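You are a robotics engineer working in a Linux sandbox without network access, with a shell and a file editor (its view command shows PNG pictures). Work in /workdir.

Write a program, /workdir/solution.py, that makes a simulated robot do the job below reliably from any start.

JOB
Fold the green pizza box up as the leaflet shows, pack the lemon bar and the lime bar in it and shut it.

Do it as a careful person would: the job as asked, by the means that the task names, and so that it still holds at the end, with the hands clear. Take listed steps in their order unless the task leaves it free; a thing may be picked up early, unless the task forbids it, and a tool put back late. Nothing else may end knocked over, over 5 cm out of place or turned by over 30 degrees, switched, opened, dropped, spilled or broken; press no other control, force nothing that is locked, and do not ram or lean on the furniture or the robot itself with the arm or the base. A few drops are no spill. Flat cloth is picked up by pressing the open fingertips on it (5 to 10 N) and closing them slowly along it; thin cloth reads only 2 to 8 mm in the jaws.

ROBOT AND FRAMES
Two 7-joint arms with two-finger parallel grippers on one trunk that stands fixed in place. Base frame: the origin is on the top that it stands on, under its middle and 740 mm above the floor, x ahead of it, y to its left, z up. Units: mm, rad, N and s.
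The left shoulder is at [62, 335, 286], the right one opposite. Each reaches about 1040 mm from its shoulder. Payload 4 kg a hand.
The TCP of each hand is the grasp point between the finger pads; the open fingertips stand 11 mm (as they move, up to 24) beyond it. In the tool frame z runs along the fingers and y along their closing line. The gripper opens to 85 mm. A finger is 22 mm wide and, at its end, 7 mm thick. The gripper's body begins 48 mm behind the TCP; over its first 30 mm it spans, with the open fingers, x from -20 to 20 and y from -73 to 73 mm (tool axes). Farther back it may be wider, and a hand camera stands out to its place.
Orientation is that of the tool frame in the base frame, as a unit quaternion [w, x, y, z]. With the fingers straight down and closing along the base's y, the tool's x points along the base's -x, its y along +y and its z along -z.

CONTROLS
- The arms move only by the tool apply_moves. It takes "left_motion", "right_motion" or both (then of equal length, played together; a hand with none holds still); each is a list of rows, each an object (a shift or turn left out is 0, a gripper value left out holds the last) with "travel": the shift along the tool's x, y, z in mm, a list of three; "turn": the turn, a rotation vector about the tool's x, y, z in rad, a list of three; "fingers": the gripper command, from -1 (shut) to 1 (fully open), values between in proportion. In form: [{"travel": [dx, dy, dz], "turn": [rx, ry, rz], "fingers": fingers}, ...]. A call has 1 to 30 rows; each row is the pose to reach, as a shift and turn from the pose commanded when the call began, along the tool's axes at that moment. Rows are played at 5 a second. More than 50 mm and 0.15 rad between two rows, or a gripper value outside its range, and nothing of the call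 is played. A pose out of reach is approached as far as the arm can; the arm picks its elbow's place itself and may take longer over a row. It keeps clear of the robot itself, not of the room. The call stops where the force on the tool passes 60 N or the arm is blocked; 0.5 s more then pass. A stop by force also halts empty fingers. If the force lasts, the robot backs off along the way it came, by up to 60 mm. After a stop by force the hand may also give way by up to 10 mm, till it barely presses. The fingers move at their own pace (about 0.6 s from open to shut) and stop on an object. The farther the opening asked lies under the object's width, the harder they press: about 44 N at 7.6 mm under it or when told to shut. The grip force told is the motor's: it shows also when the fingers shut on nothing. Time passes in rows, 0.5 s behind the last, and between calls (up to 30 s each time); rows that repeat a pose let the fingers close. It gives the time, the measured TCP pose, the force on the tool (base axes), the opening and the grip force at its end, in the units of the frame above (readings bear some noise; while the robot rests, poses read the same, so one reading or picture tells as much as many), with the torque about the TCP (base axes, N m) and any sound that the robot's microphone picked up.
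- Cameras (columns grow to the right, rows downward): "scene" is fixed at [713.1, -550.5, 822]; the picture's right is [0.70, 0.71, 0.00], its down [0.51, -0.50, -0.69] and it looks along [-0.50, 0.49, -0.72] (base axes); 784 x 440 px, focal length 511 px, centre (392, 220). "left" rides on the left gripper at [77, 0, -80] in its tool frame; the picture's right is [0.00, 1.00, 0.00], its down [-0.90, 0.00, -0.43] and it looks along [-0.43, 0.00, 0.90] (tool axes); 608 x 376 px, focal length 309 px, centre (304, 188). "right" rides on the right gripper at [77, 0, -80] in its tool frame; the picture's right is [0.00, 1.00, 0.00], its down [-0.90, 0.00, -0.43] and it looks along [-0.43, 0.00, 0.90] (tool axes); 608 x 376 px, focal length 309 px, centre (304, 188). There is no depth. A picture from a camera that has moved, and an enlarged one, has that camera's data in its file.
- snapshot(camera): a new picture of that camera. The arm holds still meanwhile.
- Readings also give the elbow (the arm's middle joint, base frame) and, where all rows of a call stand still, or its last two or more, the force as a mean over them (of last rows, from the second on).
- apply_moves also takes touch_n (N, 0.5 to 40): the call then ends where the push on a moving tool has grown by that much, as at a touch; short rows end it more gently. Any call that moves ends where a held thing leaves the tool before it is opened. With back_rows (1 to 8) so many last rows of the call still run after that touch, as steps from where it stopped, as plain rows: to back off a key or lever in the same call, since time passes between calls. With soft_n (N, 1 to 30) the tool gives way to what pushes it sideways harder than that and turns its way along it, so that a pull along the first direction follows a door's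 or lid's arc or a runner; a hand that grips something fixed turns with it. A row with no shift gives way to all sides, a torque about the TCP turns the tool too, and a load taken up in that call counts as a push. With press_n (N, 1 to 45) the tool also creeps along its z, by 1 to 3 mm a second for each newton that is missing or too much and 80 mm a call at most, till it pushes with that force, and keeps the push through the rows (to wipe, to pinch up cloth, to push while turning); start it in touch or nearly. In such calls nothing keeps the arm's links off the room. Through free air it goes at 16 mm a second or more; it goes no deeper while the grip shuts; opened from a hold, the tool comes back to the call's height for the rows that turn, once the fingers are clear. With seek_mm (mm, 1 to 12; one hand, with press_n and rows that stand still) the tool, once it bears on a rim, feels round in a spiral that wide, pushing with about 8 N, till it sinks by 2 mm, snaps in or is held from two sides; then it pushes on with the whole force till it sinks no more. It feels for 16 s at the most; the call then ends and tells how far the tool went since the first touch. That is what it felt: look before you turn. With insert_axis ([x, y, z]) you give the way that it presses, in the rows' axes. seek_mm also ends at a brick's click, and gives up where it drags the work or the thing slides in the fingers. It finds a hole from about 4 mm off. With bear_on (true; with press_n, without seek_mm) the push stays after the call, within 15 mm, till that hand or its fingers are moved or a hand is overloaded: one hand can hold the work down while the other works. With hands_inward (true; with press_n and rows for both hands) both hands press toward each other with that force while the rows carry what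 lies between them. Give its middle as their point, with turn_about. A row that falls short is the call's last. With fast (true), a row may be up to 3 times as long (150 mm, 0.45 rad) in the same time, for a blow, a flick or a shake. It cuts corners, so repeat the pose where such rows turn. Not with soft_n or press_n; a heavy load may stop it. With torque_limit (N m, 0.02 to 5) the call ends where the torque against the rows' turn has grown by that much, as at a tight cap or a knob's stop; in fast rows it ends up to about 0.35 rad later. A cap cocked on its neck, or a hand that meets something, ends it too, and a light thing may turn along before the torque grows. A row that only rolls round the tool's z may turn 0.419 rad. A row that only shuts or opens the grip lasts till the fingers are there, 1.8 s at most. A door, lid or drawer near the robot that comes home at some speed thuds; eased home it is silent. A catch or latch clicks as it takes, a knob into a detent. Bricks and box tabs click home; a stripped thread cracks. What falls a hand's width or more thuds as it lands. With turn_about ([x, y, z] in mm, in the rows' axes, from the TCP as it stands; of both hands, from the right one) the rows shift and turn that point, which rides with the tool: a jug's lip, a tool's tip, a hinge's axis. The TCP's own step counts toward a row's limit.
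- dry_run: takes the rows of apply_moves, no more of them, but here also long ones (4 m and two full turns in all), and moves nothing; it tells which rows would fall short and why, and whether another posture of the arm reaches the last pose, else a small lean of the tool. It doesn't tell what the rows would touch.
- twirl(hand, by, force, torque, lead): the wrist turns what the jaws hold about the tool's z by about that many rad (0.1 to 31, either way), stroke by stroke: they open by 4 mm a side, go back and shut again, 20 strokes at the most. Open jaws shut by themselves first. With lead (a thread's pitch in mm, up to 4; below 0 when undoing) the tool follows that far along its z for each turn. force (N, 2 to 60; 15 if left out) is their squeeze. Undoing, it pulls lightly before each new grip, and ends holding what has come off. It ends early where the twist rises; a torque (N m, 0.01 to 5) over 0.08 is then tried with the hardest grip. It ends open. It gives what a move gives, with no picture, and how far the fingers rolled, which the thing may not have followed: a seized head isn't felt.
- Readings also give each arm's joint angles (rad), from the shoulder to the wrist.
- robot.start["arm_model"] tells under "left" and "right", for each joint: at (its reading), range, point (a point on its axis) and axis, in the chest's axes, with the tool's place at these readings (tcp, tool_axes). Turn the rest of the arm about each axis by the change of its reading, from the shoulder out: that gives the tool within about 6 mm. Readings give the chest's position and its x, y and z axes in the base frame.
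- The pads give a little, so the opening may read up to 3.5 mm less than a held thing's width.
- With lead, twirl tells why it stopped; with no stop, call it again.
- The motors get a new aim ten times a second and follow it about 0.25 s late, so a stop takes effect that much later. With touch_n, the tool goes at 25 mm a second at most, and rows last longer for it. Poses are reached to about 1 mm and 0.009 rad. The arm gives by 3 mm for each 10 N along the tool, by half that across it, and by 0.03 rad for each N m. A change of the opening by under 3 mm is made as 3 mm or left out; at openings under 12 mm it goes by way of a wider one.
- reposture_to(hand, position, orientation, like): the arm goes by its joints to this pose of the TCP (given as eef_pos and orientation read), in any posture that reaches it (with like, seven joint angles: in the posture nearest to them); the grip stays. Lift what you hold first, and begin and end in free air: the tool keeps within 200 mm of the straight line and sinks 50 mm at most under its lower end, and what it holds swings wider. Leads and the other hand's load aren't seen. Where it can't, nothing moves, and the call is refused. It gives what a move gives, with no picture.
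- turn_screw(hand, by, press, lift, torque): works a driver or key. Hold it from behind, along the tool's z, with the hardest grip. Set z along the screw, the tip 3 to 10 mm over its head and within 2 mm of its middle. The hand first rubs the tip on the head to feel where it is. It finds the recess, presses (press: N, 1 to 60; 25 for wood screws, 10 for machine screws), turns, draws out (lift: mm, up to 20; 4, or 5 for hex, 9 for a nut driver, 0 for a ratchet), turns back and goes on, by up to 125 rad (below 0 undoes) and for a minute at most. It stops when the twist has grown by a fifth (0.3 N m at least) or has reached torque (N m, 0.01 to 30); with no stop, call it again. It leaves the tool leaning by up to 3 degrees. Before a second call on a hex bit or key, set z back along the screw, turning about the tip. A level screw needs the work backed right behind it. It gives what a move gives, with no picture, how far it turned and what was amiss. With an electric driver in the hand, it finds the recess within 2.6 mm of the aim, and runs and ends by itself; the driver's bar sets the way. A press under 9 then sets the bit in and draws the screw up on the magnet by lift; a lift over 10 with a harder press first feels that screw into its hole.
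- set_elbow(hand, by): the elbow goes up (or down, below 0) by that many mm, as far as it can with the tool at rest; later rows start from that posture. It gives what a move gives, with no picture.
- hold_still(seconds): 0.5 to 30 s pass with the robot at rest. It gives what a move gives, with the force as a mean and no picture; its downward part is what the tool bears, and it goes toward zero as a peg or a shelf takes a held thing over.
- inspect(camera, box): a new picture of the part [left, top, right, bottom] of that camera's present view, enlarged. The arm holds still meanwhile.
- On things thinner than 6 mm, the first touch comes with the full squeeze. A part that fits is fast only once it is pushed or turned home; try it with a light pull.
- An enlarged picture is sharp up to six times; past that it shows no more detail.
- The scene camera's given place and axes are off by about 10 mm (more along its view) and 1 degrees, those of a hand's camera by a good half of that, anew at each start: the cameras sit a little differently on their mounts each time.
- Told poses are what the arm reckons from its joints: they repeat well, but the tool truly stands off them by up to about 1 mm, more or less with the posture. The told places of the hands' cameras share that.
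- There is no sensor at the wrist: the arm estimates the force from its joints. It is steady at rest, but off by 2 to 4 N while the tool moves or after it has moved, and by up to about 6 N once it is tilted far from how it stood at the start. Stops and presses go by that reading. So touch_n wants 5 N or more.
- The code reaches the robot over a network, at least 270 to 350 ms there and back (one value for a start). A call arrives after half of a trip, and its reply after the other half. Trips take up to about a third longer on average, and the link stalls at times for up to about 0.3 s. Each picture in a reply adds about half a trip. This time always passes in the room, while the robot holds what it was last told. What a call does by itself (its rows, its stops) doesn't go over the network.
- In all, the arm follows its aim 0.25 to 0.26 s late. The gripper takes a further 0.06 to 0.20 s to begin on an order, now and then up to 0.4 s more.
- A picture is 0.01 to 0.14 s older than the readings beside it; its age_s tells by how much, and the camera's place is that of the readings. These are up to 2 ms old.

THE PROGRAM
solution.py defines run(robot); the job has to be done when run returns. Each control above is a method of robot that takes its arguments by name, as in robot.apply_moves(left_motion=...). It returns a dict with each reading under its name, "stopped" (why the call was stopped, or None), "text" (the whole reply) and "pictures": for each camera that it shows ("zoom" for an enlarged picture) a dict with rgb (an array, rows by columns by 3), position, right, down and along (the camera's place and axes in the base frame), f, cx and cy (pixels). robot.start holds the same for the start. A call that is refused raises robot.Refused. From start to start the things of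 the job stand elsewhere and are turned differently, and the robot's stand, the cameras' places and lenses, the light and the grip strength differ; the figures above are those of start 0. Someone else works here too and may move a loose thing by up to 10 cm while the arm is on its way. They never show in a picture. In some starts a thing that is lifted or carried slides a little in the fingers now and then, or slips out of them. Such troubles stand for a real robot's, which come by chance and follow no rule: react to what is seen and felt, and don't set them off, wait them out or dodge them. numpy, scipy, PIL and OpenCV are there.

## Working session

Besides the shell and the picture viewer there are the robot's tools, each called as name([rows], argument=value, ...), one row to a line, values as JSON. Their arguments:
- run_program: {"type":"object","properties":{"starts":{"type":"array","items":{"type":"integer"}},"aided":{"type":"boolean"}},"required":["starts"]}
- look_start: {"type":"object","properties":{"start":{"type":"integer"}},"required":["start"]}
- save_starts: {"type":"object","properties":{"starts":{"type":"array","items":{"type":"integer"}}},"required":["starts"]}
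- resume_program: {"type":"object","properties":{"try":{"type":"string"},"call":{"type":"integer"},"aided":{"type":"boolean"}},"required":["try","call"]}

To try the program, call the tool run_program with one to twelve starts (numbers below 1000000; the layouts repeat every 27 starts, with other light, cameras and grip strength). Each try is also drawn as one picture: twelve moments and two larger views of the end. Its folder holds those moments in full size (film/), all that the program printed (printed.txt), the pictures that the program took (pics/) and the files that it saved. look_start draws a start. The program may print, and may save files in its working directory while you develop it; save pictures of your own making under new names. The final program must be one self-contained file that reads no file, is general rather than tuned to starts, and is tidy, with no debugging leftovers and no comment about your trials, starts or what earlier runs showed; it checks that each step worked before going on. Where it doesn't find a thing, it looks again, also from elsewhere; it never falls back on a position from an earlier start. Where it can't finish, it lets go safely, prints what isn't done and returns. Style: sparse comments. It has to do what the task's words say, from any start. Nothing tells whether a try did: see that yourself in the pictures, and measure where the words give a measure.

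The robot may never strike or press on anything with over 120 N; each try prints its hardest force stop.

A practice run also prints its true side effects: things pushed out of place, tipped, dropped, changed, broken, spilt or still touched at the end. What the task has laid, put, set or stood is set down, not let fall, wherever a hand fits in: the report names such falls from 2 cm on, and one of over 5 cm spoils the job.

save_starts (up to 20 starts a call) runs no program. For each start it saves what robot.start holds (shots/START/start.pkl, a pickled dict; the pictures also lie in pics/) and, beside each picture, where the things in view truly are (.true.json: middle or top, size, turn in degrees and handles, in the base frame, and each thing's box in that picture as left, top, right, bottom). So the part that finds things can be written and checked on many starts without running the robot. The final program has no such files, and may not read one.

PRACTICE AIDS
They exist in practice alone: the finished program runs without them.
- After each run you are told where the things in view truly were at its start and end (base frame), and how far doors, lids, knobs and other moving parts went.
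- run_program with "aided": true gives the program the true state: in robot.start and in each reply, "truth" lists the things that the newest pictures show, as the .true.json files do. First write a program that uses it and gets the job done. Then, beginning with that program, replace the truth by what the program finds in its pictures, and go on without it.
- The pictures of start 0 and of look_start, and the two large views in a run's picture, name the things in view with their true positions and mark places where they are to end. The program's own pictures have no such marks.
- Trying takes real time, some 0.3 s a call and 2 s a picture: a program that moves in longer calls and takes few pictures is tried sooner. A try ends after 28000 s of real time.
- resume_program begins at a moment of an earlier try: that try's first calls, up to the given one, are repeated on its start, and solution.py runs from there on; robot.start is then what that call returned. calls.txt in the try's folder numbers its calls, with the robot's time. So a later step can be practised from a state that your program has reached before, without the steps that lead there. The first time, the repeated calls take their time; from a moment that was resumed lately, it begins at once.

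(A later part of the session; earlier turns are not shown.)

```bash
cd /workdir; cat src/b_vision.py
```

```text
# ---------------------------------------------------------------- seeing

AREA = (-320, -800, 720, 960)


def robot_balls(reading, poses):
    balls = [(-5, 0, 25, 56), (-5, 0, 70, 45)] + [(x, 0, 83, 36) for x in range(-110, 51, 20)]
    balls += [(-5 - 0.29 * k, 0, 95 + 0.957 * k, 34) for k in range(0, 600, 25)]
    for h in HANDS:
        balls += [(60, 330 * SIDE[h], z, 54) for z in range(10, 290, 25)]
        hand = hand_balls(poses[h].w)
        balls += np.c_[hand[:, :3] @ poses[h].R.T + poses[h].p, hand[:, 3] + 3].tolist()
        chain = [shoulder(h), np.array(reading[h + "_elbow"], float), poses[h].p - WRIST * poses[h].R[:, 2]]
        balls += [(*c, 66) for a, b in zip(chain, chain[1:]) for c in along_edge(a, b, 30)]
    return np.array(balls, float)


class View:
    """A picture. mount holds the camera's own error: a shift and a turn in its axes."""

    def __init__(self, picture, mount, balls):
        self.told = np.array(picture["position"], float), np.array([picture[k] for k in ("right", "down", "along")], float)
        self.f, self.centre, self.mount = picture["f"], np.array([picture["cx"], picture["cy"]]) - 0.5, mount
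        self.rgb = cv2.GaussianBlur(np.asarray(picture["rgb"], np.float32), (0, 0), 0.7)
        r, g, b = np.moveaxis(self.rgb + 4, -1, 0)
        self.green = (g - r) / (g + r)
        self.card = (self.green > 0.13) & (g > 0.97 * b) & (b > 0.75 * r) & (g > 16)
        self.bar = {"lemon": (g > 0.76 * r) & (g < 0.97 * r) & (b < 0.5 * g) & (g > 45),
                    "lime": (g > 1.03 * r) & (g < 1.4 * r) & (r > 1.04 * b) & (g > 1.16 * b) & (g > 45)}
        self.open = np.ones(g.shape, np.uint8)
        eye, axes = self.frame()
        ring = np.linspace(0, 360, 16, endpoint=False)
        for centre, radius in zip((balls[:, :3] - eye) @ axes.T, balls[:, 3]):
            far = norm(centre)
            if far > radius + 8 and centre[2] > 0:
                u = np.cross(centre, [0.6, 0.8, 0.01])
                u, v = u / norm(u), np.cross(centre / far, u / norm(u))
                rim = centre + np.multiply.outer(cos(ring), u) * radius * 1.05 + np.multiply.outer(sin(ring), v) * radius * 1.05
                uv = self.centre + self.f * rim[:, :2] / np.maximum(rim[:, 2:], 0.1 * far)
                cv2.fillConvexPoly(self.open, np.round(uv).astype(np.int32), 0)

    def frame(self, mount=None):
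        mount = self.mount if mount is None else mount
        eye, axes = self.told
        return eye + mount[:3] @ axes, turn(mount[3:]) @ axes

    def project(self, P, mount=None):
        eye, axes = self.frame(mount)
        d = (P - eye) @ axes.T
        return self.centre + self.f * d[..., :2] / np.maximum(d[..., 2:], 1e-3)

    def ground(self, uv, z=0.0):
        eye, axes = self.frame()
        rays = np.c_[(uv - self.centre) / self.f, np.ones(len(uv))] @ axes
        return eye + rays * ((z - eye[2]) / np.minimum(rays[:, 2:], -1e-3))

    def read(self, image, uv, smooth=False):
        """Values of an image at pixel places; 0 outside."""
        if smooth:
            return ndimage.map_coordinates(image, [uv[..., 1], uv[..., 0]], order=1)
        u, v = np.moveaxis(np.round(np.clip(uv, -2, 4000)).astype(int), -1, 0)
        within = (u >= 0) & (v >= 0) & (u < image.shape[1]) & (v < image.shape[0])
        return image[v * within, u * within] * within.reshape(within.shape + (1,) * (image.ndim - 2))


def covered(eye, P, moves, skip=None):
    """Whether the line from the eye to each point (box frame) meets a panel; past the point too with skip None."""
    hit = np.zeros(len(P), bool)
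    for name, (R, t) in moves.items():
        a, b = (eye - t) @ R, (P - t) @ R
        k = (CARD / 2 - a[2]) / (b[:, 2] - a[2] + 1e-9)
        near = (k > 0) if skip is None else (k > 0) & ((1 - k) * norm(b - a) > skip)
        hit |= near & inside(PANELS[name][1], a + (b - a) * k[:, None])
    return hit


class Rims:
    """Points along the panels' edges, with the directions along the edge and out of the panel."""

    def __init__(self):
        rows = []
        for i, (name, (_, outline)) in enumerate(PANELS.items()):
            joined = [o[[0, -1]] for parent, o in PANELS.values() if parent == name] + ([outline[[0, -1]]] if name != "floor" else [])
            for a, b in zip(outline, np.roll(outline, -1, 0)):
                along = (b - a) / norm(b - a)
                out = np.cross(along, UP)
                out = out if not inside(outline, (a + b) / 2 + 0.3 * out) else -out
                for p in along_edge(a, b, 7, 0.5) if norm(b - a) > 9 else []:
                    hinge = any(norm(p - c) + norm(p - d) < norm(c - d) + 0.05 for c, d in joined)
                    rows.append((i, hinge, *p, *along, *out))
        rows = np.array(rows)
        self.panel, self.hinge = rows[:, 0].astype(int), rows[:, 1] > 0
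        self.p, self.along, self.out = rows[:, 2:5], rows[:, 5:8], rows[:, 8:]

    def posed(self, moves):
        R, t = (np.array([moves[name][k] for name in PANELS])[self.panel] for k in (0, 1))
        p, along, out = (np.einsum("nij,nj->ni", R, v) for v in (self.p, self.along, self.out))
        return p + t, along, out, R[:, :, 2]


RIMS = Rims()


def edge_marks(view, spot, angles, reach):
    """Where the green ends in the picture, near the model's edges: indices, offsets, pixels, normals, and the edges tried."""
    moves = folded(angles)
    p, along, out, face = RIMS.posed(moves)
    eye = unplace(view.frame()[0], spot)
    ray = (p - eye) / norm(p - eye)[:, None]
    across = np.cross(along, ray)
    across *= (np.sign((across * out).sum(1)) / np.maximum(norm(across), 1e-6))[:, None]
    facing = (face * ray).sum(1)
    shift = CARD / 2 * np.where(RIMS.hinge[:, None], across, -np.sign(facing)[:, None] * face)
    q = p + shift
    pixel = norm(q - eye) / view.f
    cut_shows = ~RIMS.hinge & (-(out * ray).sum(1) * CARD > 1.3 * pixel)
    usable = (abs(facing) > 0.2) & (abs((along * ray).sum(1)) < 0.9) & ~covered(eye, q - 2 * across, moves, 9)
    usable &= cut_shows | ~(covered(eye, q + 3 * across, moves) | covered(eye, q + (3 + 2 * pixel)[:, None] * across, moves))
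    uv = view.project(place(q, spot))
    t = view.project(place(q + along, spot)) - uv
    t /= np.maximum(norm(t), 1e-6)[:, None]
    normal = t[:, ::-1] * [1, -1]
    normal *= np.sign(((view.project(place(q + across, spot)) - uv) * normal).sum(1))[:, None]
    steps = np.arange(-reach - 2, reach + 2.1, 0.5)
    line = uv[:, None] + steps[:, None] * normal[:, None]
    tried = np.flatnonzero(usable & view.read(view.open, line[:, ::4]).all(1))
    line, t = line[tried], t[tried, None]
    level = np.mean([view.read(view.rgb[..., 1] - view.rgb[..., 0], line + k * t, True) for k in (-1.5, 0, 1.5)], 0)
    green = np.mean([view.read(view.green, line + k * t, True) for k in (-1.5, 0, 1.5)], 0)
    fall = level[:, 3:-5] - level[:, 5:-3]
    ends = (green[:, :-8] > 0.12) & (green[:, 5:-3:].clip(max=green[:, 7:-1]) < 0.6 * green[:, :-8])
    score = fall * ends * (1 - 0.4 * abs(steps[4:-4]) / reach)
    k, rows = score[:, 1:-1].argmax(1) + 1, np.arange(len(tried))
    a, b, c = fall[rows, k - 1], fall[rows, k], fall[rows, k + 1]
    found = (score[rows, k] > 2) & (b >= np.maximum(a, c))
    offset = steps[4:-4][k] + 0.25 * (a - c) / np.minimum(a - 2 * b + c, -1e-6)
    marks = uv[tried] + offset[:, None] * normal[tried]
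    return tried[found], shift[tried][found], marks[found], normal[tried][found], tried


class Fit(NamedTuple):
    spot: np.ndarray
    angles: dict
    share: float
    doubt: float
    seen: dict


def fit_box(views, spot, angles, loose=(), mounts=(), reaches=(10, 5, 3, 2)):
    """Draws the model's edges onto those in the pictures, by moving it, turning the loose hinges and mending the mounts."""
    loose, start = list(loose), np.r_[spot, [angles.get(name, 0) for name in loose], np.ravel(mounts)]
    spread = np.r_[60, 60, 20, [25] * len(loose), [6, 6, 6, 0.6, 0.6, 0.6] * len(mounts)]
    n, x = 3 + len(loose), start.copy()

    def misses(x):
        p = RIMS.posed(folded({**angles, **dict(zip(loose, x[3:n]))}))[0]
        mended = {id(m): x[n + 6 * i:n + 6 * i + 6] for i, m in enumerate(mounts)}
        return np.concatenate([((v.project(place(p[i] + shift, x[:3]), mended.get(id(v.mount))) - uv) * normal).sum(1)
                               for v, (i, shift, uv, normal, _) in zip(views, marks)])

    for reach in reaches:
        marks = [edge_marks(v, x[:3], {**angles, **dict(zip(loose, x[3:n]))}, reach) for v in views]
        for _ in range(4):
            miss = misses(x)
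            J = np.stack([(misses(x + d) - miss) / 0.01 for d in np.eye(len(x)) * 0.01], 1)
            weight = 1 / (1 + (miss / (0.25 * reach)) ** 2) ** 2 / 4
            H = J.T @ (J * weight[:, None]) + np.diag(spread ** -2.0)
            x = x - np.linalg.solve(H, J.T @ (weight * miss) + (x - start) / spread ** 2)
        for i, m in enumerate(mounts):
            m[:] = x[n + 6 * i:n + 6 * i + 6]
    good = np.concatenate([m[0] for m in marks])[abs(misses(x)) < 1.2]
    tried = np.concatenate([m[4] for m in marks])
    sigma = np.sqrt(np.diag(np.linalg.inv(H)))
    free_edge = ~RIMS.hinge
    seen = {name: (int(((RIMS.panel == i) & free_edge)[good].sum()), int(((RIMS.panel == i) & free_edge)[tried].sum())) for i, name in enumerate(PANELS)}
    return Fit(x[:3], {**angles, **dict(zip(loose, x[3:n]))}, len(good) / max(len(tried), 1), norm(sigma[:3] * [1, 1, 2]), seen)


def search_box(views, spot, angles, span, swing):
    """The place near spot where the model covers the most green."""
    points = box_points(angles, 28)
    evidence = [cv2.blur(np.float32(v.open * (2.0 * v.card - 1)), (5, 5)) for v in views]
    for shifts, turns in (np.arange(-span, span + 1, 14), np.arange(-swing, swing + 1, 6)), (np.arange(-12, 13, 3), np.arange(-4.5, 5, 1.5)):
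        spots = spot + np.array(list(itertools.product(shifts, shifts, turns)), float)
        P = place_all(points, spots).astype(np.float32)
        score = sum(v.read(e, v.project(P)).mean(1) for v, e in zip(views, evidence))
        spot = spots[score.argmax()]
    return spot, score.max()


def ground_cells(z, cell):
    return np.mgrid[AREA[0]:AREA[2]:cell, AREA[1]:AREA[3]:cell, z:z + 1].transpose(1, 2, 0, 3)[:, :, :, 0].astype(float)


def evidence(views, mask, points):
    """From -1 to 1: how many of the views that see each point find it in their mask."""
    seen, hits = (sum(v.read(v.open * k(v), v.project(points)).astype(float) for v in views) for k in (lambda v: 1, mask))
    return (2 * hits - seen) / np.maximum(seen, 1)


def best_match(signs, cells, shape, size, turns):
    """Score and spot where a shape covers the most signs and leaves the fewest around it."""
    cell = norm(cells[0, 1] - cells[0, 0])
    n = int(size / cell)
    grid = np.moveaxis(np.mgrid[-n:n + 1, -n:n + 1, 0:1][..., 0] * cell, 0, -1)
    matches = []
    for a in turns:
        within = shape(grid @ yaw(a))
        kernel = 2.0 * within - ndimage.binary_dilation(within, iterations=3)
        score = cv2.filter2D(signs, -1, kernel, borderType=cv2.BORDER_CONSTANT) / abs(kernel).sum()
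        k = np.unravel_index(score.argmax(), score.shape)
        matches.append((score[k], np.r_[cells[k][:2], a]))
    return max(matches, key=lambda match: match[0])


def find_blank(views):
    cells = ground_cells(CARD, 8)
    shape = lambda P: np.any([inside(outline, P) for _, outline in PANELS.values()], 0)
    score, spot = best_match(evidence(views, lambda v: v.card, cells), cells, shape, 360, range(-180, 180, 4))
    return fit_box(views, spot, {}, reaches=(12, 8, 8)).spot if score > 0.5 else None


def bar_points(step=12.0):
    nx, ny = (int(np.ceil(size / step)) + 1 for size in BAR[:2])
    return np.mgrid[-0.5:0.5:nx * 1j, -0.5:0.5:ny * 1j, 1:2].reshape(3, -1).T * BAR


def find_bar(views, name, near=None, span=170, floor=0.0):
    """Spot of a bar that lies flat, its long side along x, or None."""
    shape = lambda P: (abs(P[..., :2]) < BAR[:2] / 2).all(-1)
    cells = ground_cells(BAR[2] + floor, 4)
    if near is not None:
        cells = cells[abs(cells[:, 0, 0] - near[0]) < span][:, abs(cells[0, :, 1] - near[1]) < span]
    votes = [v.read(v.open * (v.bar[name] - 0.3), v.project(cells)) for v in views]
    score, spot = best_match(np.sign(np.sum(votes, 0)), cells, shape, 76, range(-90, 90, 6))
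    if score < 0.6:
        return None
    patch = np.mgrid[-70:70.1:2, -40:40.1:2, floor + 7:floor + 19:11].reshape(3, -1).T
    ramp = np.clip((BAR[:2] / 2 - abs(patch[:, :2])).min(-1) / 3, -1, 1)
    images = [cv2.blur(np.float32(v.open * (2.0 * v.bar[name] - 1)), (3, 3)) for v in views]
    miss = lambda s: -sum(v.read(image, v.project(place(patch, s)), True) @ ramp for v, image in zip(views, images))
    return optimize.minimize(miss, spot, method="Nelder-Mead", options={"initial_simplex": spot + 3 * np.eye(4, 3), "xatol": 0.2, "fatol": 1}).x


class Room:
    """The table top and the free space over it, from what the pictures show to be bare."""
    CELL, TOP = 8, 320

    def __init__(self, views, box, bars):
        cells = ground_cells(0, self.CELL)
        blank = np.any([inside(outline, unplace(cells, box)) for _, outline in PANELS.values()], 0)
        ring = ndimage.binary_dilation(blank, iterations=7) & ~ndimage.binary_dilation(blank, iterations=2)
        levels = np.arange(0, self.TOP, self.CELL)
        voxels = (cells[:, :, None] + np.multiply.outer(levels, UP)).astype(np.float32)
        free, wood = np.zeros(voxels.shape[:3], bool), []
        for v in views:
            same = [(w, w.project(cells[ring])) for w in views if w.mount is v.mount]
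            usual = np.median(np.vstack([w.read(w.rgb, uv)[w.read(w.open, uv) > 0] for w, uv in same]), 0) + 4
            red = cv2.blur(v.green, (5, 5)) * (usual[1] + usual[0]) / (usual[1] - usual[0])
            things = np.zeros_like(v.open)
            for P in [place(o, box) for _, o in PANELS.values()] + [place(np.r_[bar_points(), bar_points() * [1, 1, 0]], s) for s in bars]:
                cv2.fillConvexPoly(things, cv2.convexHull(np.round(v.project(P).clip(-4000, 4000)).astype(np.int32)), 1)
            things = cv2.dilate(things, np.ones((13, 13), np.uint8)) > 0
            bare = (red > 0.33) & (red < 1.9) | things & ndimage.binary_dilation(v.card | v.bar["lemon"] | v.bar["lime"], iterations=9)
            bare = ndimage.binary_opening(bare & (v.open > 0), iterations=3)
            free |= v.read(bare, v.project(voxels))
            likeness = np.where(things, 1, red - 0.5 * np.log((v.rgb[..., 1] + 4) / usual[1]))
            wood.append(np.where(v.read(bare, v.project(cells)), v.read(likeness, v.project(cells)), np.nan))
        self.table = self.table_edges(np.ma.masked_invalid(wood).mean(0), cells, np.array([box, *bars])[:, :2])
        free[:, :, 0] |= blank | (trunk_gap(cells + 80 * UP) < 45)
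        height = np.where(free.any(2), levels[free.argmax(2)], self.TOP)
        self.build(np.where(self.support(cells) > 0, ndimage.grey_opening(height, 3), ndimage.grey_opening(height, 9)))

    def build(self, height):
        cells, levels = ground_cells(0, self.CELL), np.arange(0, 800, self.CELL)
        self.height = height
        self.field = (ndimage.distance_transform_edt(levels >= height[..., None]).astype(np.float32) - 0.5) * self.CELL
        self.flat = self.field[:, :, :1].copy()
        for k, z in enumerate(levels):
            self.field[:, :, k] = np.minimum(self.field[:, :, k], trunk_gap(cells + z * UP))

    @staticmethod
    def table_edges(wood, cells, known):
        """Lowest and highest x and y of the table: where the wood first ends beyond the things that lie on it."""
        edges = np.zeros((2, 2))
        for axis, (lo, hi) in enumerate([(-420, 420), (-60, 240)]):
            places, across = np.moveaxis(cells, axis, 0)[:, 0, axis], np.moveaxis(cells, axis, 0)[0, :, 1 - axis]
            profile = np.ma.median(np.moveaxis(wood, axis, 0)[:, (across > lo) & (across < hi)], 1).filled(0)
            for end, sign in enumerate((-1, 1)):
                out, level = sign * places[::sign], profile[::sign]
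                drop = np.convolve(level, [-0.5, -0.5, 0, 0.5, 0.5], "same")
                peaks = (drop > 0.2) & (drop == ndimage.maximum_filter1d(drop, 5)) & (out > (sign * known[:, axis]).max() + 20)
                edges[end, axis] = sign * (out[peaks][0] if peaks.any() else out[-1])
        return edges

    def gap(self, P, flat=False):
        """Distance from points to the nearest standing thing; flat card passes under the robot's own feet."""
        field = self.flat if flat else self.field
        index = np.rint((P - [AREA[0], AREA[1], 0]) / self.CELL).astype(np.int32)
        return field.ravel()[np.ravel_multi_index(np.moveaxis(index, -1, 0), field.shape, mode="clip")]

    def support(self, P):
        """How far points lie inside the table's edges."""
        return np.minimum(P[..., :2] - self.table[0], self.table[1] - P[..., :2]).min(-1)
```

```bash
cd /workdir; cat src/e_plan.py; echo ------; cat t_survey.py; echo -----; cat dv.py; echo ----; cat t4.py; echo; cat t3.py; cat mont.py
```

```text
# ---------------------------------------------------------------- planning: where the box has to lie, and which hand does what

def strain(margin, easy):
    return np.where(margin < 0, np.inf, 1.5 * np.clip(1 - margin / easy, 0, 1) ** 2)


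def body(hand, p, R, w):
    """Balls of the hand and its arm, their radii, the slack of the joints and the roll of the last."""
    shape = hand_balls(w)
    elbow, wrist, roll, slack = arm_shape(hand, p, R)
    arm, radii = arm_balls(hand, elbow, wrist)
    return np.concatenate([p[..., None, :] + shape[:, :3] @ R.swapaxes(-1, -2), arm], -2), np.r_[shape[:, 3], radii], slack, roll


def box_gap(room, shapes, spots):
    """Room round the box at each spot; below zero also where it would hang too far over the table's edge."""
    points = np.unique(np.round(np.vstack([box_points(shape, 30, filled=False) for shape in shapes])), axis=0)
    gap = room.support(spots) - 60
    for flat in (True, False):
        chosen, at = points[(points[:, 2] < 4) == flat], np.flatnonzero(gap > -20)
        if len(chosen):
            gap[at] = np.minimum(gap[at], room.gap(place_all(chosen, spots[at]), flat).min(1, initial=99) - 5)
    return gap


def way_cost(room, hand, way, spots):
    """Cost at each spot, and the balls of the forearm there."""
    p, R = place_all(np.array([q.p for q in way.poses]), spots), yaw(spots[:, 2])[:, None] @ np.array([q.R for q in way.poses])
    elbow, wrist, roll, slack = arm_shape(hand, p, R)
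    cost = way.cost + strain(np.where(np.ptp(roll, axis=1) < 180, slack.min(1), -1), 35)
    if way.footing:
        cost += strain(room.support(place_all(np.array(way.footing, float), spots)) - 12, 12)
    at = np.flatnonzero(cost < np.inf)
    balls, radii, _, _ = body(hand, p[at], R[at], max(q.w for q in way.poses))
    cost[at] += strain((room.gap(balls) - radii).min((1, 2)) - 4, 25)
    return cost, arm_balls(hand, elbow, wrist)[0][:, :, 2:].astype(np.float32)


def in_step(a, b):
    k = np.arange(max(len(a.poses), len(b.poses)))
    return np.minimum(k, len(a.poses) - 1), np.minimum(k, len(b.poses) - 1)


def pairings(step):
    """(cost, index, index) of the ways in which the two hands keep clear of each other."""
    if not hasattr(step, "pairs"):
        balls = [[balls_of(way.poses) for way in part] for part in step.parts]
        step.pairs = []
        for (i, a), (j, b) in itertools.product(*map(enumerate, step.parts)):
            if abs(a.line - b.line) < 120:
                k, m = in_step(a, b)
                gap = ball_gap(balls[0][i][0][k], balls[0][i][1], balls[1][j][0][m], balls[1][j][1]).min()
                if gap > 2:
                    step.pairs.append((float(strain(gap, 16)) + ((a.line - b.line) / 80) ** 2, i, j))
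        step.pairs.sort(key=lambda pair: pair[0] + step.parts[0][pair[1]].cost + step.parts[1][pair[2]].cost)
    return step.pairs


def cast(room, step, spots):
    """The least cost of a step with the box at each spot, and the hands and ways that give it."""
    total, roles = strain(box_gap(room, step.shapes, spots), 15), [None] * len(spots)
    at = np.flatnonzero(total < np.inf)
    best, chosen, options = np.full(len(at), np.inf), np.zeros(len(at), int), []
    cost_of = functools.cache(lambda hand, part, i: way_cost(room, hand, step.parts[part][i], spots[at]))
    pairs = pairings(step) if len(step.parts) > 1 else [(0, i, None) for i in range(len(step.parts[0]))]
    for (cost, i, j), hand in itertools.product(pairs if len(at) else [], HANDS):
        own, arm = cost_of(hand, 0, i)
        option = {hand: step.parts[0][i]}
        if j is not None and (own + cost < best).any():
            option[OTHER[hand]] = step.parts[1][j]
            other, other_arm = cost_of(OTHER[hand], 1, j)
            own = own + other + cost
            near, (k, m), radii = np.flatnonzero(own < best), in_step(*option.values()), np.full(5, 56.0)
            own[near] += strain(ball_gap(arm[near][:, k], radii, other_arm[near][:, m], radii).min(1), 30)
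        if len(option) == len(step.parts):
            chosen[own < best], best = len(options), np.minimum(own, best)
            options.append(option)
    total[at] += best
    for s, k in zip(at[best < np.inf], chosen[best < np.inf]):
        roles[s] = options[k]
    return total, roles


def bar_gap(points, spot):
    local = unplace(points, spot)
    return norm(np.maximum(abs(local) - BAR * [0.5, 0.5, 1], 0))


def shift_cost(a, b):
    d = a[..., None, :] - b
    return 3 + norm(d[..., :2]) / 120 + abs(wrap(d[..., 2])) / 30


class Plan:
    """The cost of every step at every station of a grid, and of all that is left from there on."""

    def __init__(self, room, spot, order):
        grid = np.mgrid[60:361:15, -330:331:22, -60:61:12].reshape(3, -1).T + np.array([0, 0, round(spot[2] / 180) * 180.0])
        grid = grid[box_gap(room, [SIDES_UP], grid) > 0]
        casts = {step: cast(room, step, grid) for stage in order for step in stage}
        useful = np.min([cost for cost, _ in casts.values()], 0) < np.inf
        self.room, self.order, self.stations = room, order, grid[useful]
        self.own = {step: cost[useful] for step, (cost, _) in casts.items()}
        self.roles = {step: list(itertools.compress(roles, useful)) for step, (_, roles) in casts.items()}

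    def reckon(self, bars):
        """Bars that lie in a step's way add to its cost, for they have to be put aside."""
        self.known, self.cost = {}, {}
        for step, own in self.own.items():
            at = np.flatnonzero(own < np.inf)
            self.cost[step] = own.copy()
            self.cost[step][at] += self.hindrance(step, self.stations[at], bars)

    @staticmethod
    def hindrance(step, spots, bars):
        points = place_all(box_points(step.shapes[0], 40, filled=False), spots)
        return sum(0.6 * (bar_gap(points, bar).min(1) < 25) for bar in bars)

    def pending(self, left):
        return next(([step for step in stage if step in left] for stage in self.order if left.intersection(stage)), [])

    def ahead(self, left):
        """Cost of the steps that are left, for each station where the next of them may be done."""
        if not left:
            return np.zeros(len(self.stations))
        if left not in self.known:
            self.known[left] = np.min([self.cost[step] + self.onward(left - {step}, self.stations) for step in self.pending(left)], 0)
        return self.known[left]

    def onward(self, left, spots):
        """The same with the box at any spot, from where it may be shifted first."""
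        if not left:
            return np.zeros(len(spots))
        ahead = self.ahead(left)
        good = np.argsort(ahead)[:250]
        nearest = cKDTree(self.stations / [15, 22, 12]).query(spots / [15, 22, 12], distance_upper_bound=0.9)[1]
        return np.minimum(np.r_[ahead, np.inf][nearest], (shift_cost(spots, self.stations[good]) + ahead[good]).min(1))

    def choices(self, left, spot, bars, movable):
        """(cost, step, station or None for here, roles) for what to do next, the best first."""
        found = []
        for step in self.pending(left):
            cost, roles = cast(self.room, step, spot[None])
            cost = cost + self.hindrance(step, spot[None], bars) + np.minimum(self.onward(left - {step}, spot[None]), 1e3)
            found.append((cost[0], step, None, roles[0]))
            if movable:
                cost = self.cost[step] + shift_cost(spot, self.stations) + np.minimum(self.onward(left - {step}, self.stations), 1e3)
                found += [(cost[k], step, self.stations[k], self.roles[step][k]) for k in np.argsort(cost)[:60]]
        return sorted((choice for choice in found if choice[0] < np.inf), key=lambda choice: choice[0])
------

import pickle
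def run(robot):
    A=Arms(robot,None); out=[]; log=[]
    def note(tag):
        E=[np.linalg.norm(arm_shape(h,A.aim[h].p,A.aim[h].R)[0]-A.last[h+'_elbow']) for h in HANDS]
        log.append(f"{tag} t{A.last['time']:.0f} elbow err {np.round(E)} q {A.last['left_joint angles']} model {np.round(joints_for('left',A.aim['left']),2)} err {[np.round(A.pose(h).p-A.aim[h].p,1).tolist() for h in HANDS]}")
    def shot(tag,hands=HANDS):
        for h in hands:
            r=robot.snapshot(camera=h)
            out.append(dict(tag=tag,hand=h,pic=r['pictures'][h],last={k:v for k,v in A.last.items() if k not in('pictures','truth')},truth=r.get('truth')))
        note(tag)
    V=[((140,180,500),180),((400,150,520),-90),((330,200,460),0),((250,430,480),90)]
    P=lambda h,k:lens_at(np.array(V[k][0])*[1,SIDE[h],1],V[k][1]*SIDE[h])
    try:
        rows={}
        for h in HANDS:
            q=A.aim[h].opened(0); ups=[q.raised(d) for d in range(0,int(410-q.p[2]),10)]
            rows[h]=between([q,[u for u in ups if u is ups[0] or arm_shape(h,u.p,u.R)[1][2]<0 or arm_shape(h,u.p,u.R@yaw(180))[3]>20][-1]],45)
        try: A.play(rows)
        except Trouble: log.append('short')
        log.append(str([A.aim[h].p for h in HANDS]))
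        for h in sorted(HANDS,key=lambda h:SIDE[h]*A.aim[h].p[1]): A.reposture(h,P(h,0))
        shot('v0')
        for k in (1,2,3):
            A.play({h:A.sweep(h,A.aim[h],P(h,k)) for h in HANDS}); shot(f'v{k}')
        for h in HANDS: A.take(robot.set_elbow(hand=h,by=300)); note('elbow')
    finally:
        pickle.dump(out,open('survey.pkl','wb')); open('log.txt','w').write('\n'.join(log)+'\n'+A.last['text'])
-----
import pickle,json,glob,time,sys
exec(''.join(open(f).read() for f in sorted(glob.glob('src/[a-z]_*.py'))))
np.set_printoptions(precision=2,suppress=True,linewidth=200)
def rpose(last,h):
    w,x,y,z=last[h+'_orientation']; return Pose(np.array(last[h+'_eef_pos'],float),Rotation.from_quat([x,y,z,w]).as_matrix(),min(85,last[h+'_gripper_width']))
def load(n):
    S=pickle.load(open(sorted(glob.glob(f'runs/06[12]_start{n}/survey.pkl'))[-1],'rb')); M={h:np.zeros(6) for h in HANDS}
    V=[View(s['pic'],M[s['hand']],robot_balls(s['last'],{h:rpose(s['last'],h) for h in HANDS})) for s in S]
    T={}
    for s in S:
        for t in s['truth'] or []: T[t['name']]=t
    return V,M,T
def draw(v,spot,angles,reach=3,k=2):
    im=v.rgb.copy(); im*=min(3,110/im.mean()); im[v.open==0]*=.6; im=cv2.resize(im.clip(0,255).astype('u1'),None,fx=k,fy=k,interpolation=cv2.INTER_CUBIC)
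    i,shift,uv,nrm,tried=edge_marks(v,spot,angles,reach); p=RIMS.posed(folded(angles))[0]
    for q in v.project(place(p[tried],spot)): cv2.circle(im,tuple(np.round((q+.5)*k).astype(int).tolist()),1,(255,0,0),-1)
    for q in uv: cv2.circle(im,tuple(np.round((q+.5)*k).astype(int).tolist()),1,(255,255,0),-1)
    return im
STARTS=[0,1,2,3,4,5,6,7,10,38,41,15,16,18,47,21,50,24]
----
exec(open('dv.py').read())
W=pickle.load(open('rooms.pkl','rb'))
def room_of(n):
    s,B,H,tb=W[n]; R=Room.__new__(Room); R.build(H); R.table=tb; s=s.copy(); s[2]=s[2]%360 if abs(wrap(s[2]))>90 else wrap(s[2]); return R,s,list(B.values())
def label(st): return type(st).__name__[:3]+(str(getattr(st,"panel",""))[2:3]+str(getattr(st,"panel",""))[-3:-1].replace("'",'').replace(' ','').replace('(','').replace(')',''))
if __name__=='__main__':
  t=time.time(); order=stages(); print([(label(s),[len(p) for p in s.parts],len(pairings(s)) if len(s.parts)>1 else 0) for g in order for s in g],time.time()-t)
  for n in map(int,sys.argv[1:]):
    R,s,B=room_of(n); t=time.time(); P=Plan(R,s,order); t1=time.time()-t; P.reckon(B)
    left=frozenset(P.own); o=f'{n} N{len(P.stations)} {t1:.0f}s {np.round(s)} '; first=True
    bad=[label(k) for k,v in P.own.items() if v.min()==np.inf]
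    while left:
        C=P.choices(left,s,B,not first); first=False
        if not C: o+=' STUCK '+label(P.pending(left)[0]); left-={P.pending(left)[0]}; continue
        c,st,stn,roles=C[0]
        if stn is not None: s=stn; o+=f'\n    ->{s.astype(int).tolist()}'
        o+=f" {label(st)}:{list(roles)[0][0]}{cast(R,st,s[None])[0][0]:.1f}"; left-={st}
    print(o,bad,f'{time.time()-t:.0f}s')

exec(open('dv.py').read())
C=pickle.load(open('cal.pkl','rb')); ims=[]; W={}
for n in STARTS:
    V,M,T=load(n); s,MM=C[n]; V=V[:8]
    for h in M: M[h][:]=MM[h]
    t=time.time(); B={k:find_bar(V,k) for k in ('lemon','lime')}; t1=time.time()-t
    o=f'{n:2d}'
    for k,b in B.items():
        tr=T[k+' bar']; o+=' none' if b is None else f" {b[:2]-tr['centre'][:2]} {wrap(b[2]-90-tr['yaw'],180):.1f}"
    R=Room(V,s,[b for b in B.values() if b is not None]); print(o,f'{t1:.1f} {time.time()-t-t1:.1f}',R.table.T.ravel())
    W[n]=(s,B,R.height,R.table)
    im=cv2.applyColorMap((R.height/320*255).astype('u1'),cv2.COLORMAP_TURBO); im=cv2.resize(im,None,fx=2,fy=2,interpolation=0)
    px=lambda P:np.round((P[:,1::-1]-[AREA[1],AREA[0]])/4).astype(np.int32)
    for _,ol in PANELS.values(): cv2.polylines(im,[px(place(ol,s))],True,(0,255,0))
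    for b in B.values():
        if b is not None: cv2.polylines(im,[cv2.convexHull(px(place(bar_points(),b)))],True,(0,255,255))
    a,b=px(R.table); cv2.rectangle(im,a.tolist(),b.tolist(),(255,255,255))
    im=im[::-1,::-1].copy(); cv2.putText(im,str(n),(5,20),0,.7,(255,255,255),2); ims.append(im)
pickle.dump(W,open('rooms.pkl','wb'))
ims+=[ims[0]*0]*(-len(ims)%4)
cv2.imwrite('v/m.png',np.vstack([np.hstack(ims[i:i+4]) for i in range(0,len(ims),4)]))
import sys,glob,cv2,numpy as np
# mont.py run_dir [pattern] [cols] [width] [first] [last]
d=sorted(glob.glob('runs/%s*'%sys.argv[1]))[-1]
a=sys.argv[2:]+[None]*5
pat=a[0] or '*'; cols=int(a[1] or 3); w=int(a[2] or 600)
fs=[f for f in sorted(glob.glob(d+'/pics/*%s*.png'%pat.replace('*',''))) if '/000_' not in f] if pat!='film' else sorted(glob.glob(d+'/film/*.png'))
fs=fs[int(a[3] or 0):int(a[4] or 999)]
h=int(w*.58); T=[]
for f in fs:
    im=cv2.resize(cv2.imread(f),(w,h),interpolation=cv2.INTER_AREA); cv2.putText(im,f.split('/')[-1][:-4],(4,16),0,.55,(255,0,255),2); T.append(im)
while len(T)%cols: T.append(T[0]*0)
cv2.imwrite('v/m.png',np.vstack([np.hstack(T[i:i+cols]) for i in range(0,len(T),cols)])); print(d,len(fs))
```

```bash
cd /workdir; ls; ls runs | tail -20
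```

```text
avg.npy
cal.pkl
dv.py
e1.py
e10.py
e11.py
e12.py
e13.py
e14.py
e15.py
e16.py
e17.py
e18.py
e19.py
e2.py
e20.py
e21.py
e22.py
e23.py
e24.py
e25.py
e26.py
e27.py
e28.py
e29.py
e3.py
e30.py
e31.py
e32.py
e33.py
e34.py
e35.py
e36.py
e37.py
e38.py
e39.py
e4.py
e40.py
e41.py
e42.py
e43.py
e44.py
e45.py
e5.py
e6.py
e7.py
e8.py
e9.py
lib0.py
mont.py
pics
rb.py
rect.py
rooms.pkl
runs
shots
solution.py
src
start0
sv.py
t1.py
t2.py
t3.py
t4.py
t5.py
t_survey.py
v
060_start26
061_start0
061_start15
061_start2
061_start21
061_start38
061_start41
061_start47
061_start5
061_start50
061_start7
062_start1
062_start10
062_start16
062_start18
062_start2
062_start24
062_start3
062_start4
062_start6
```

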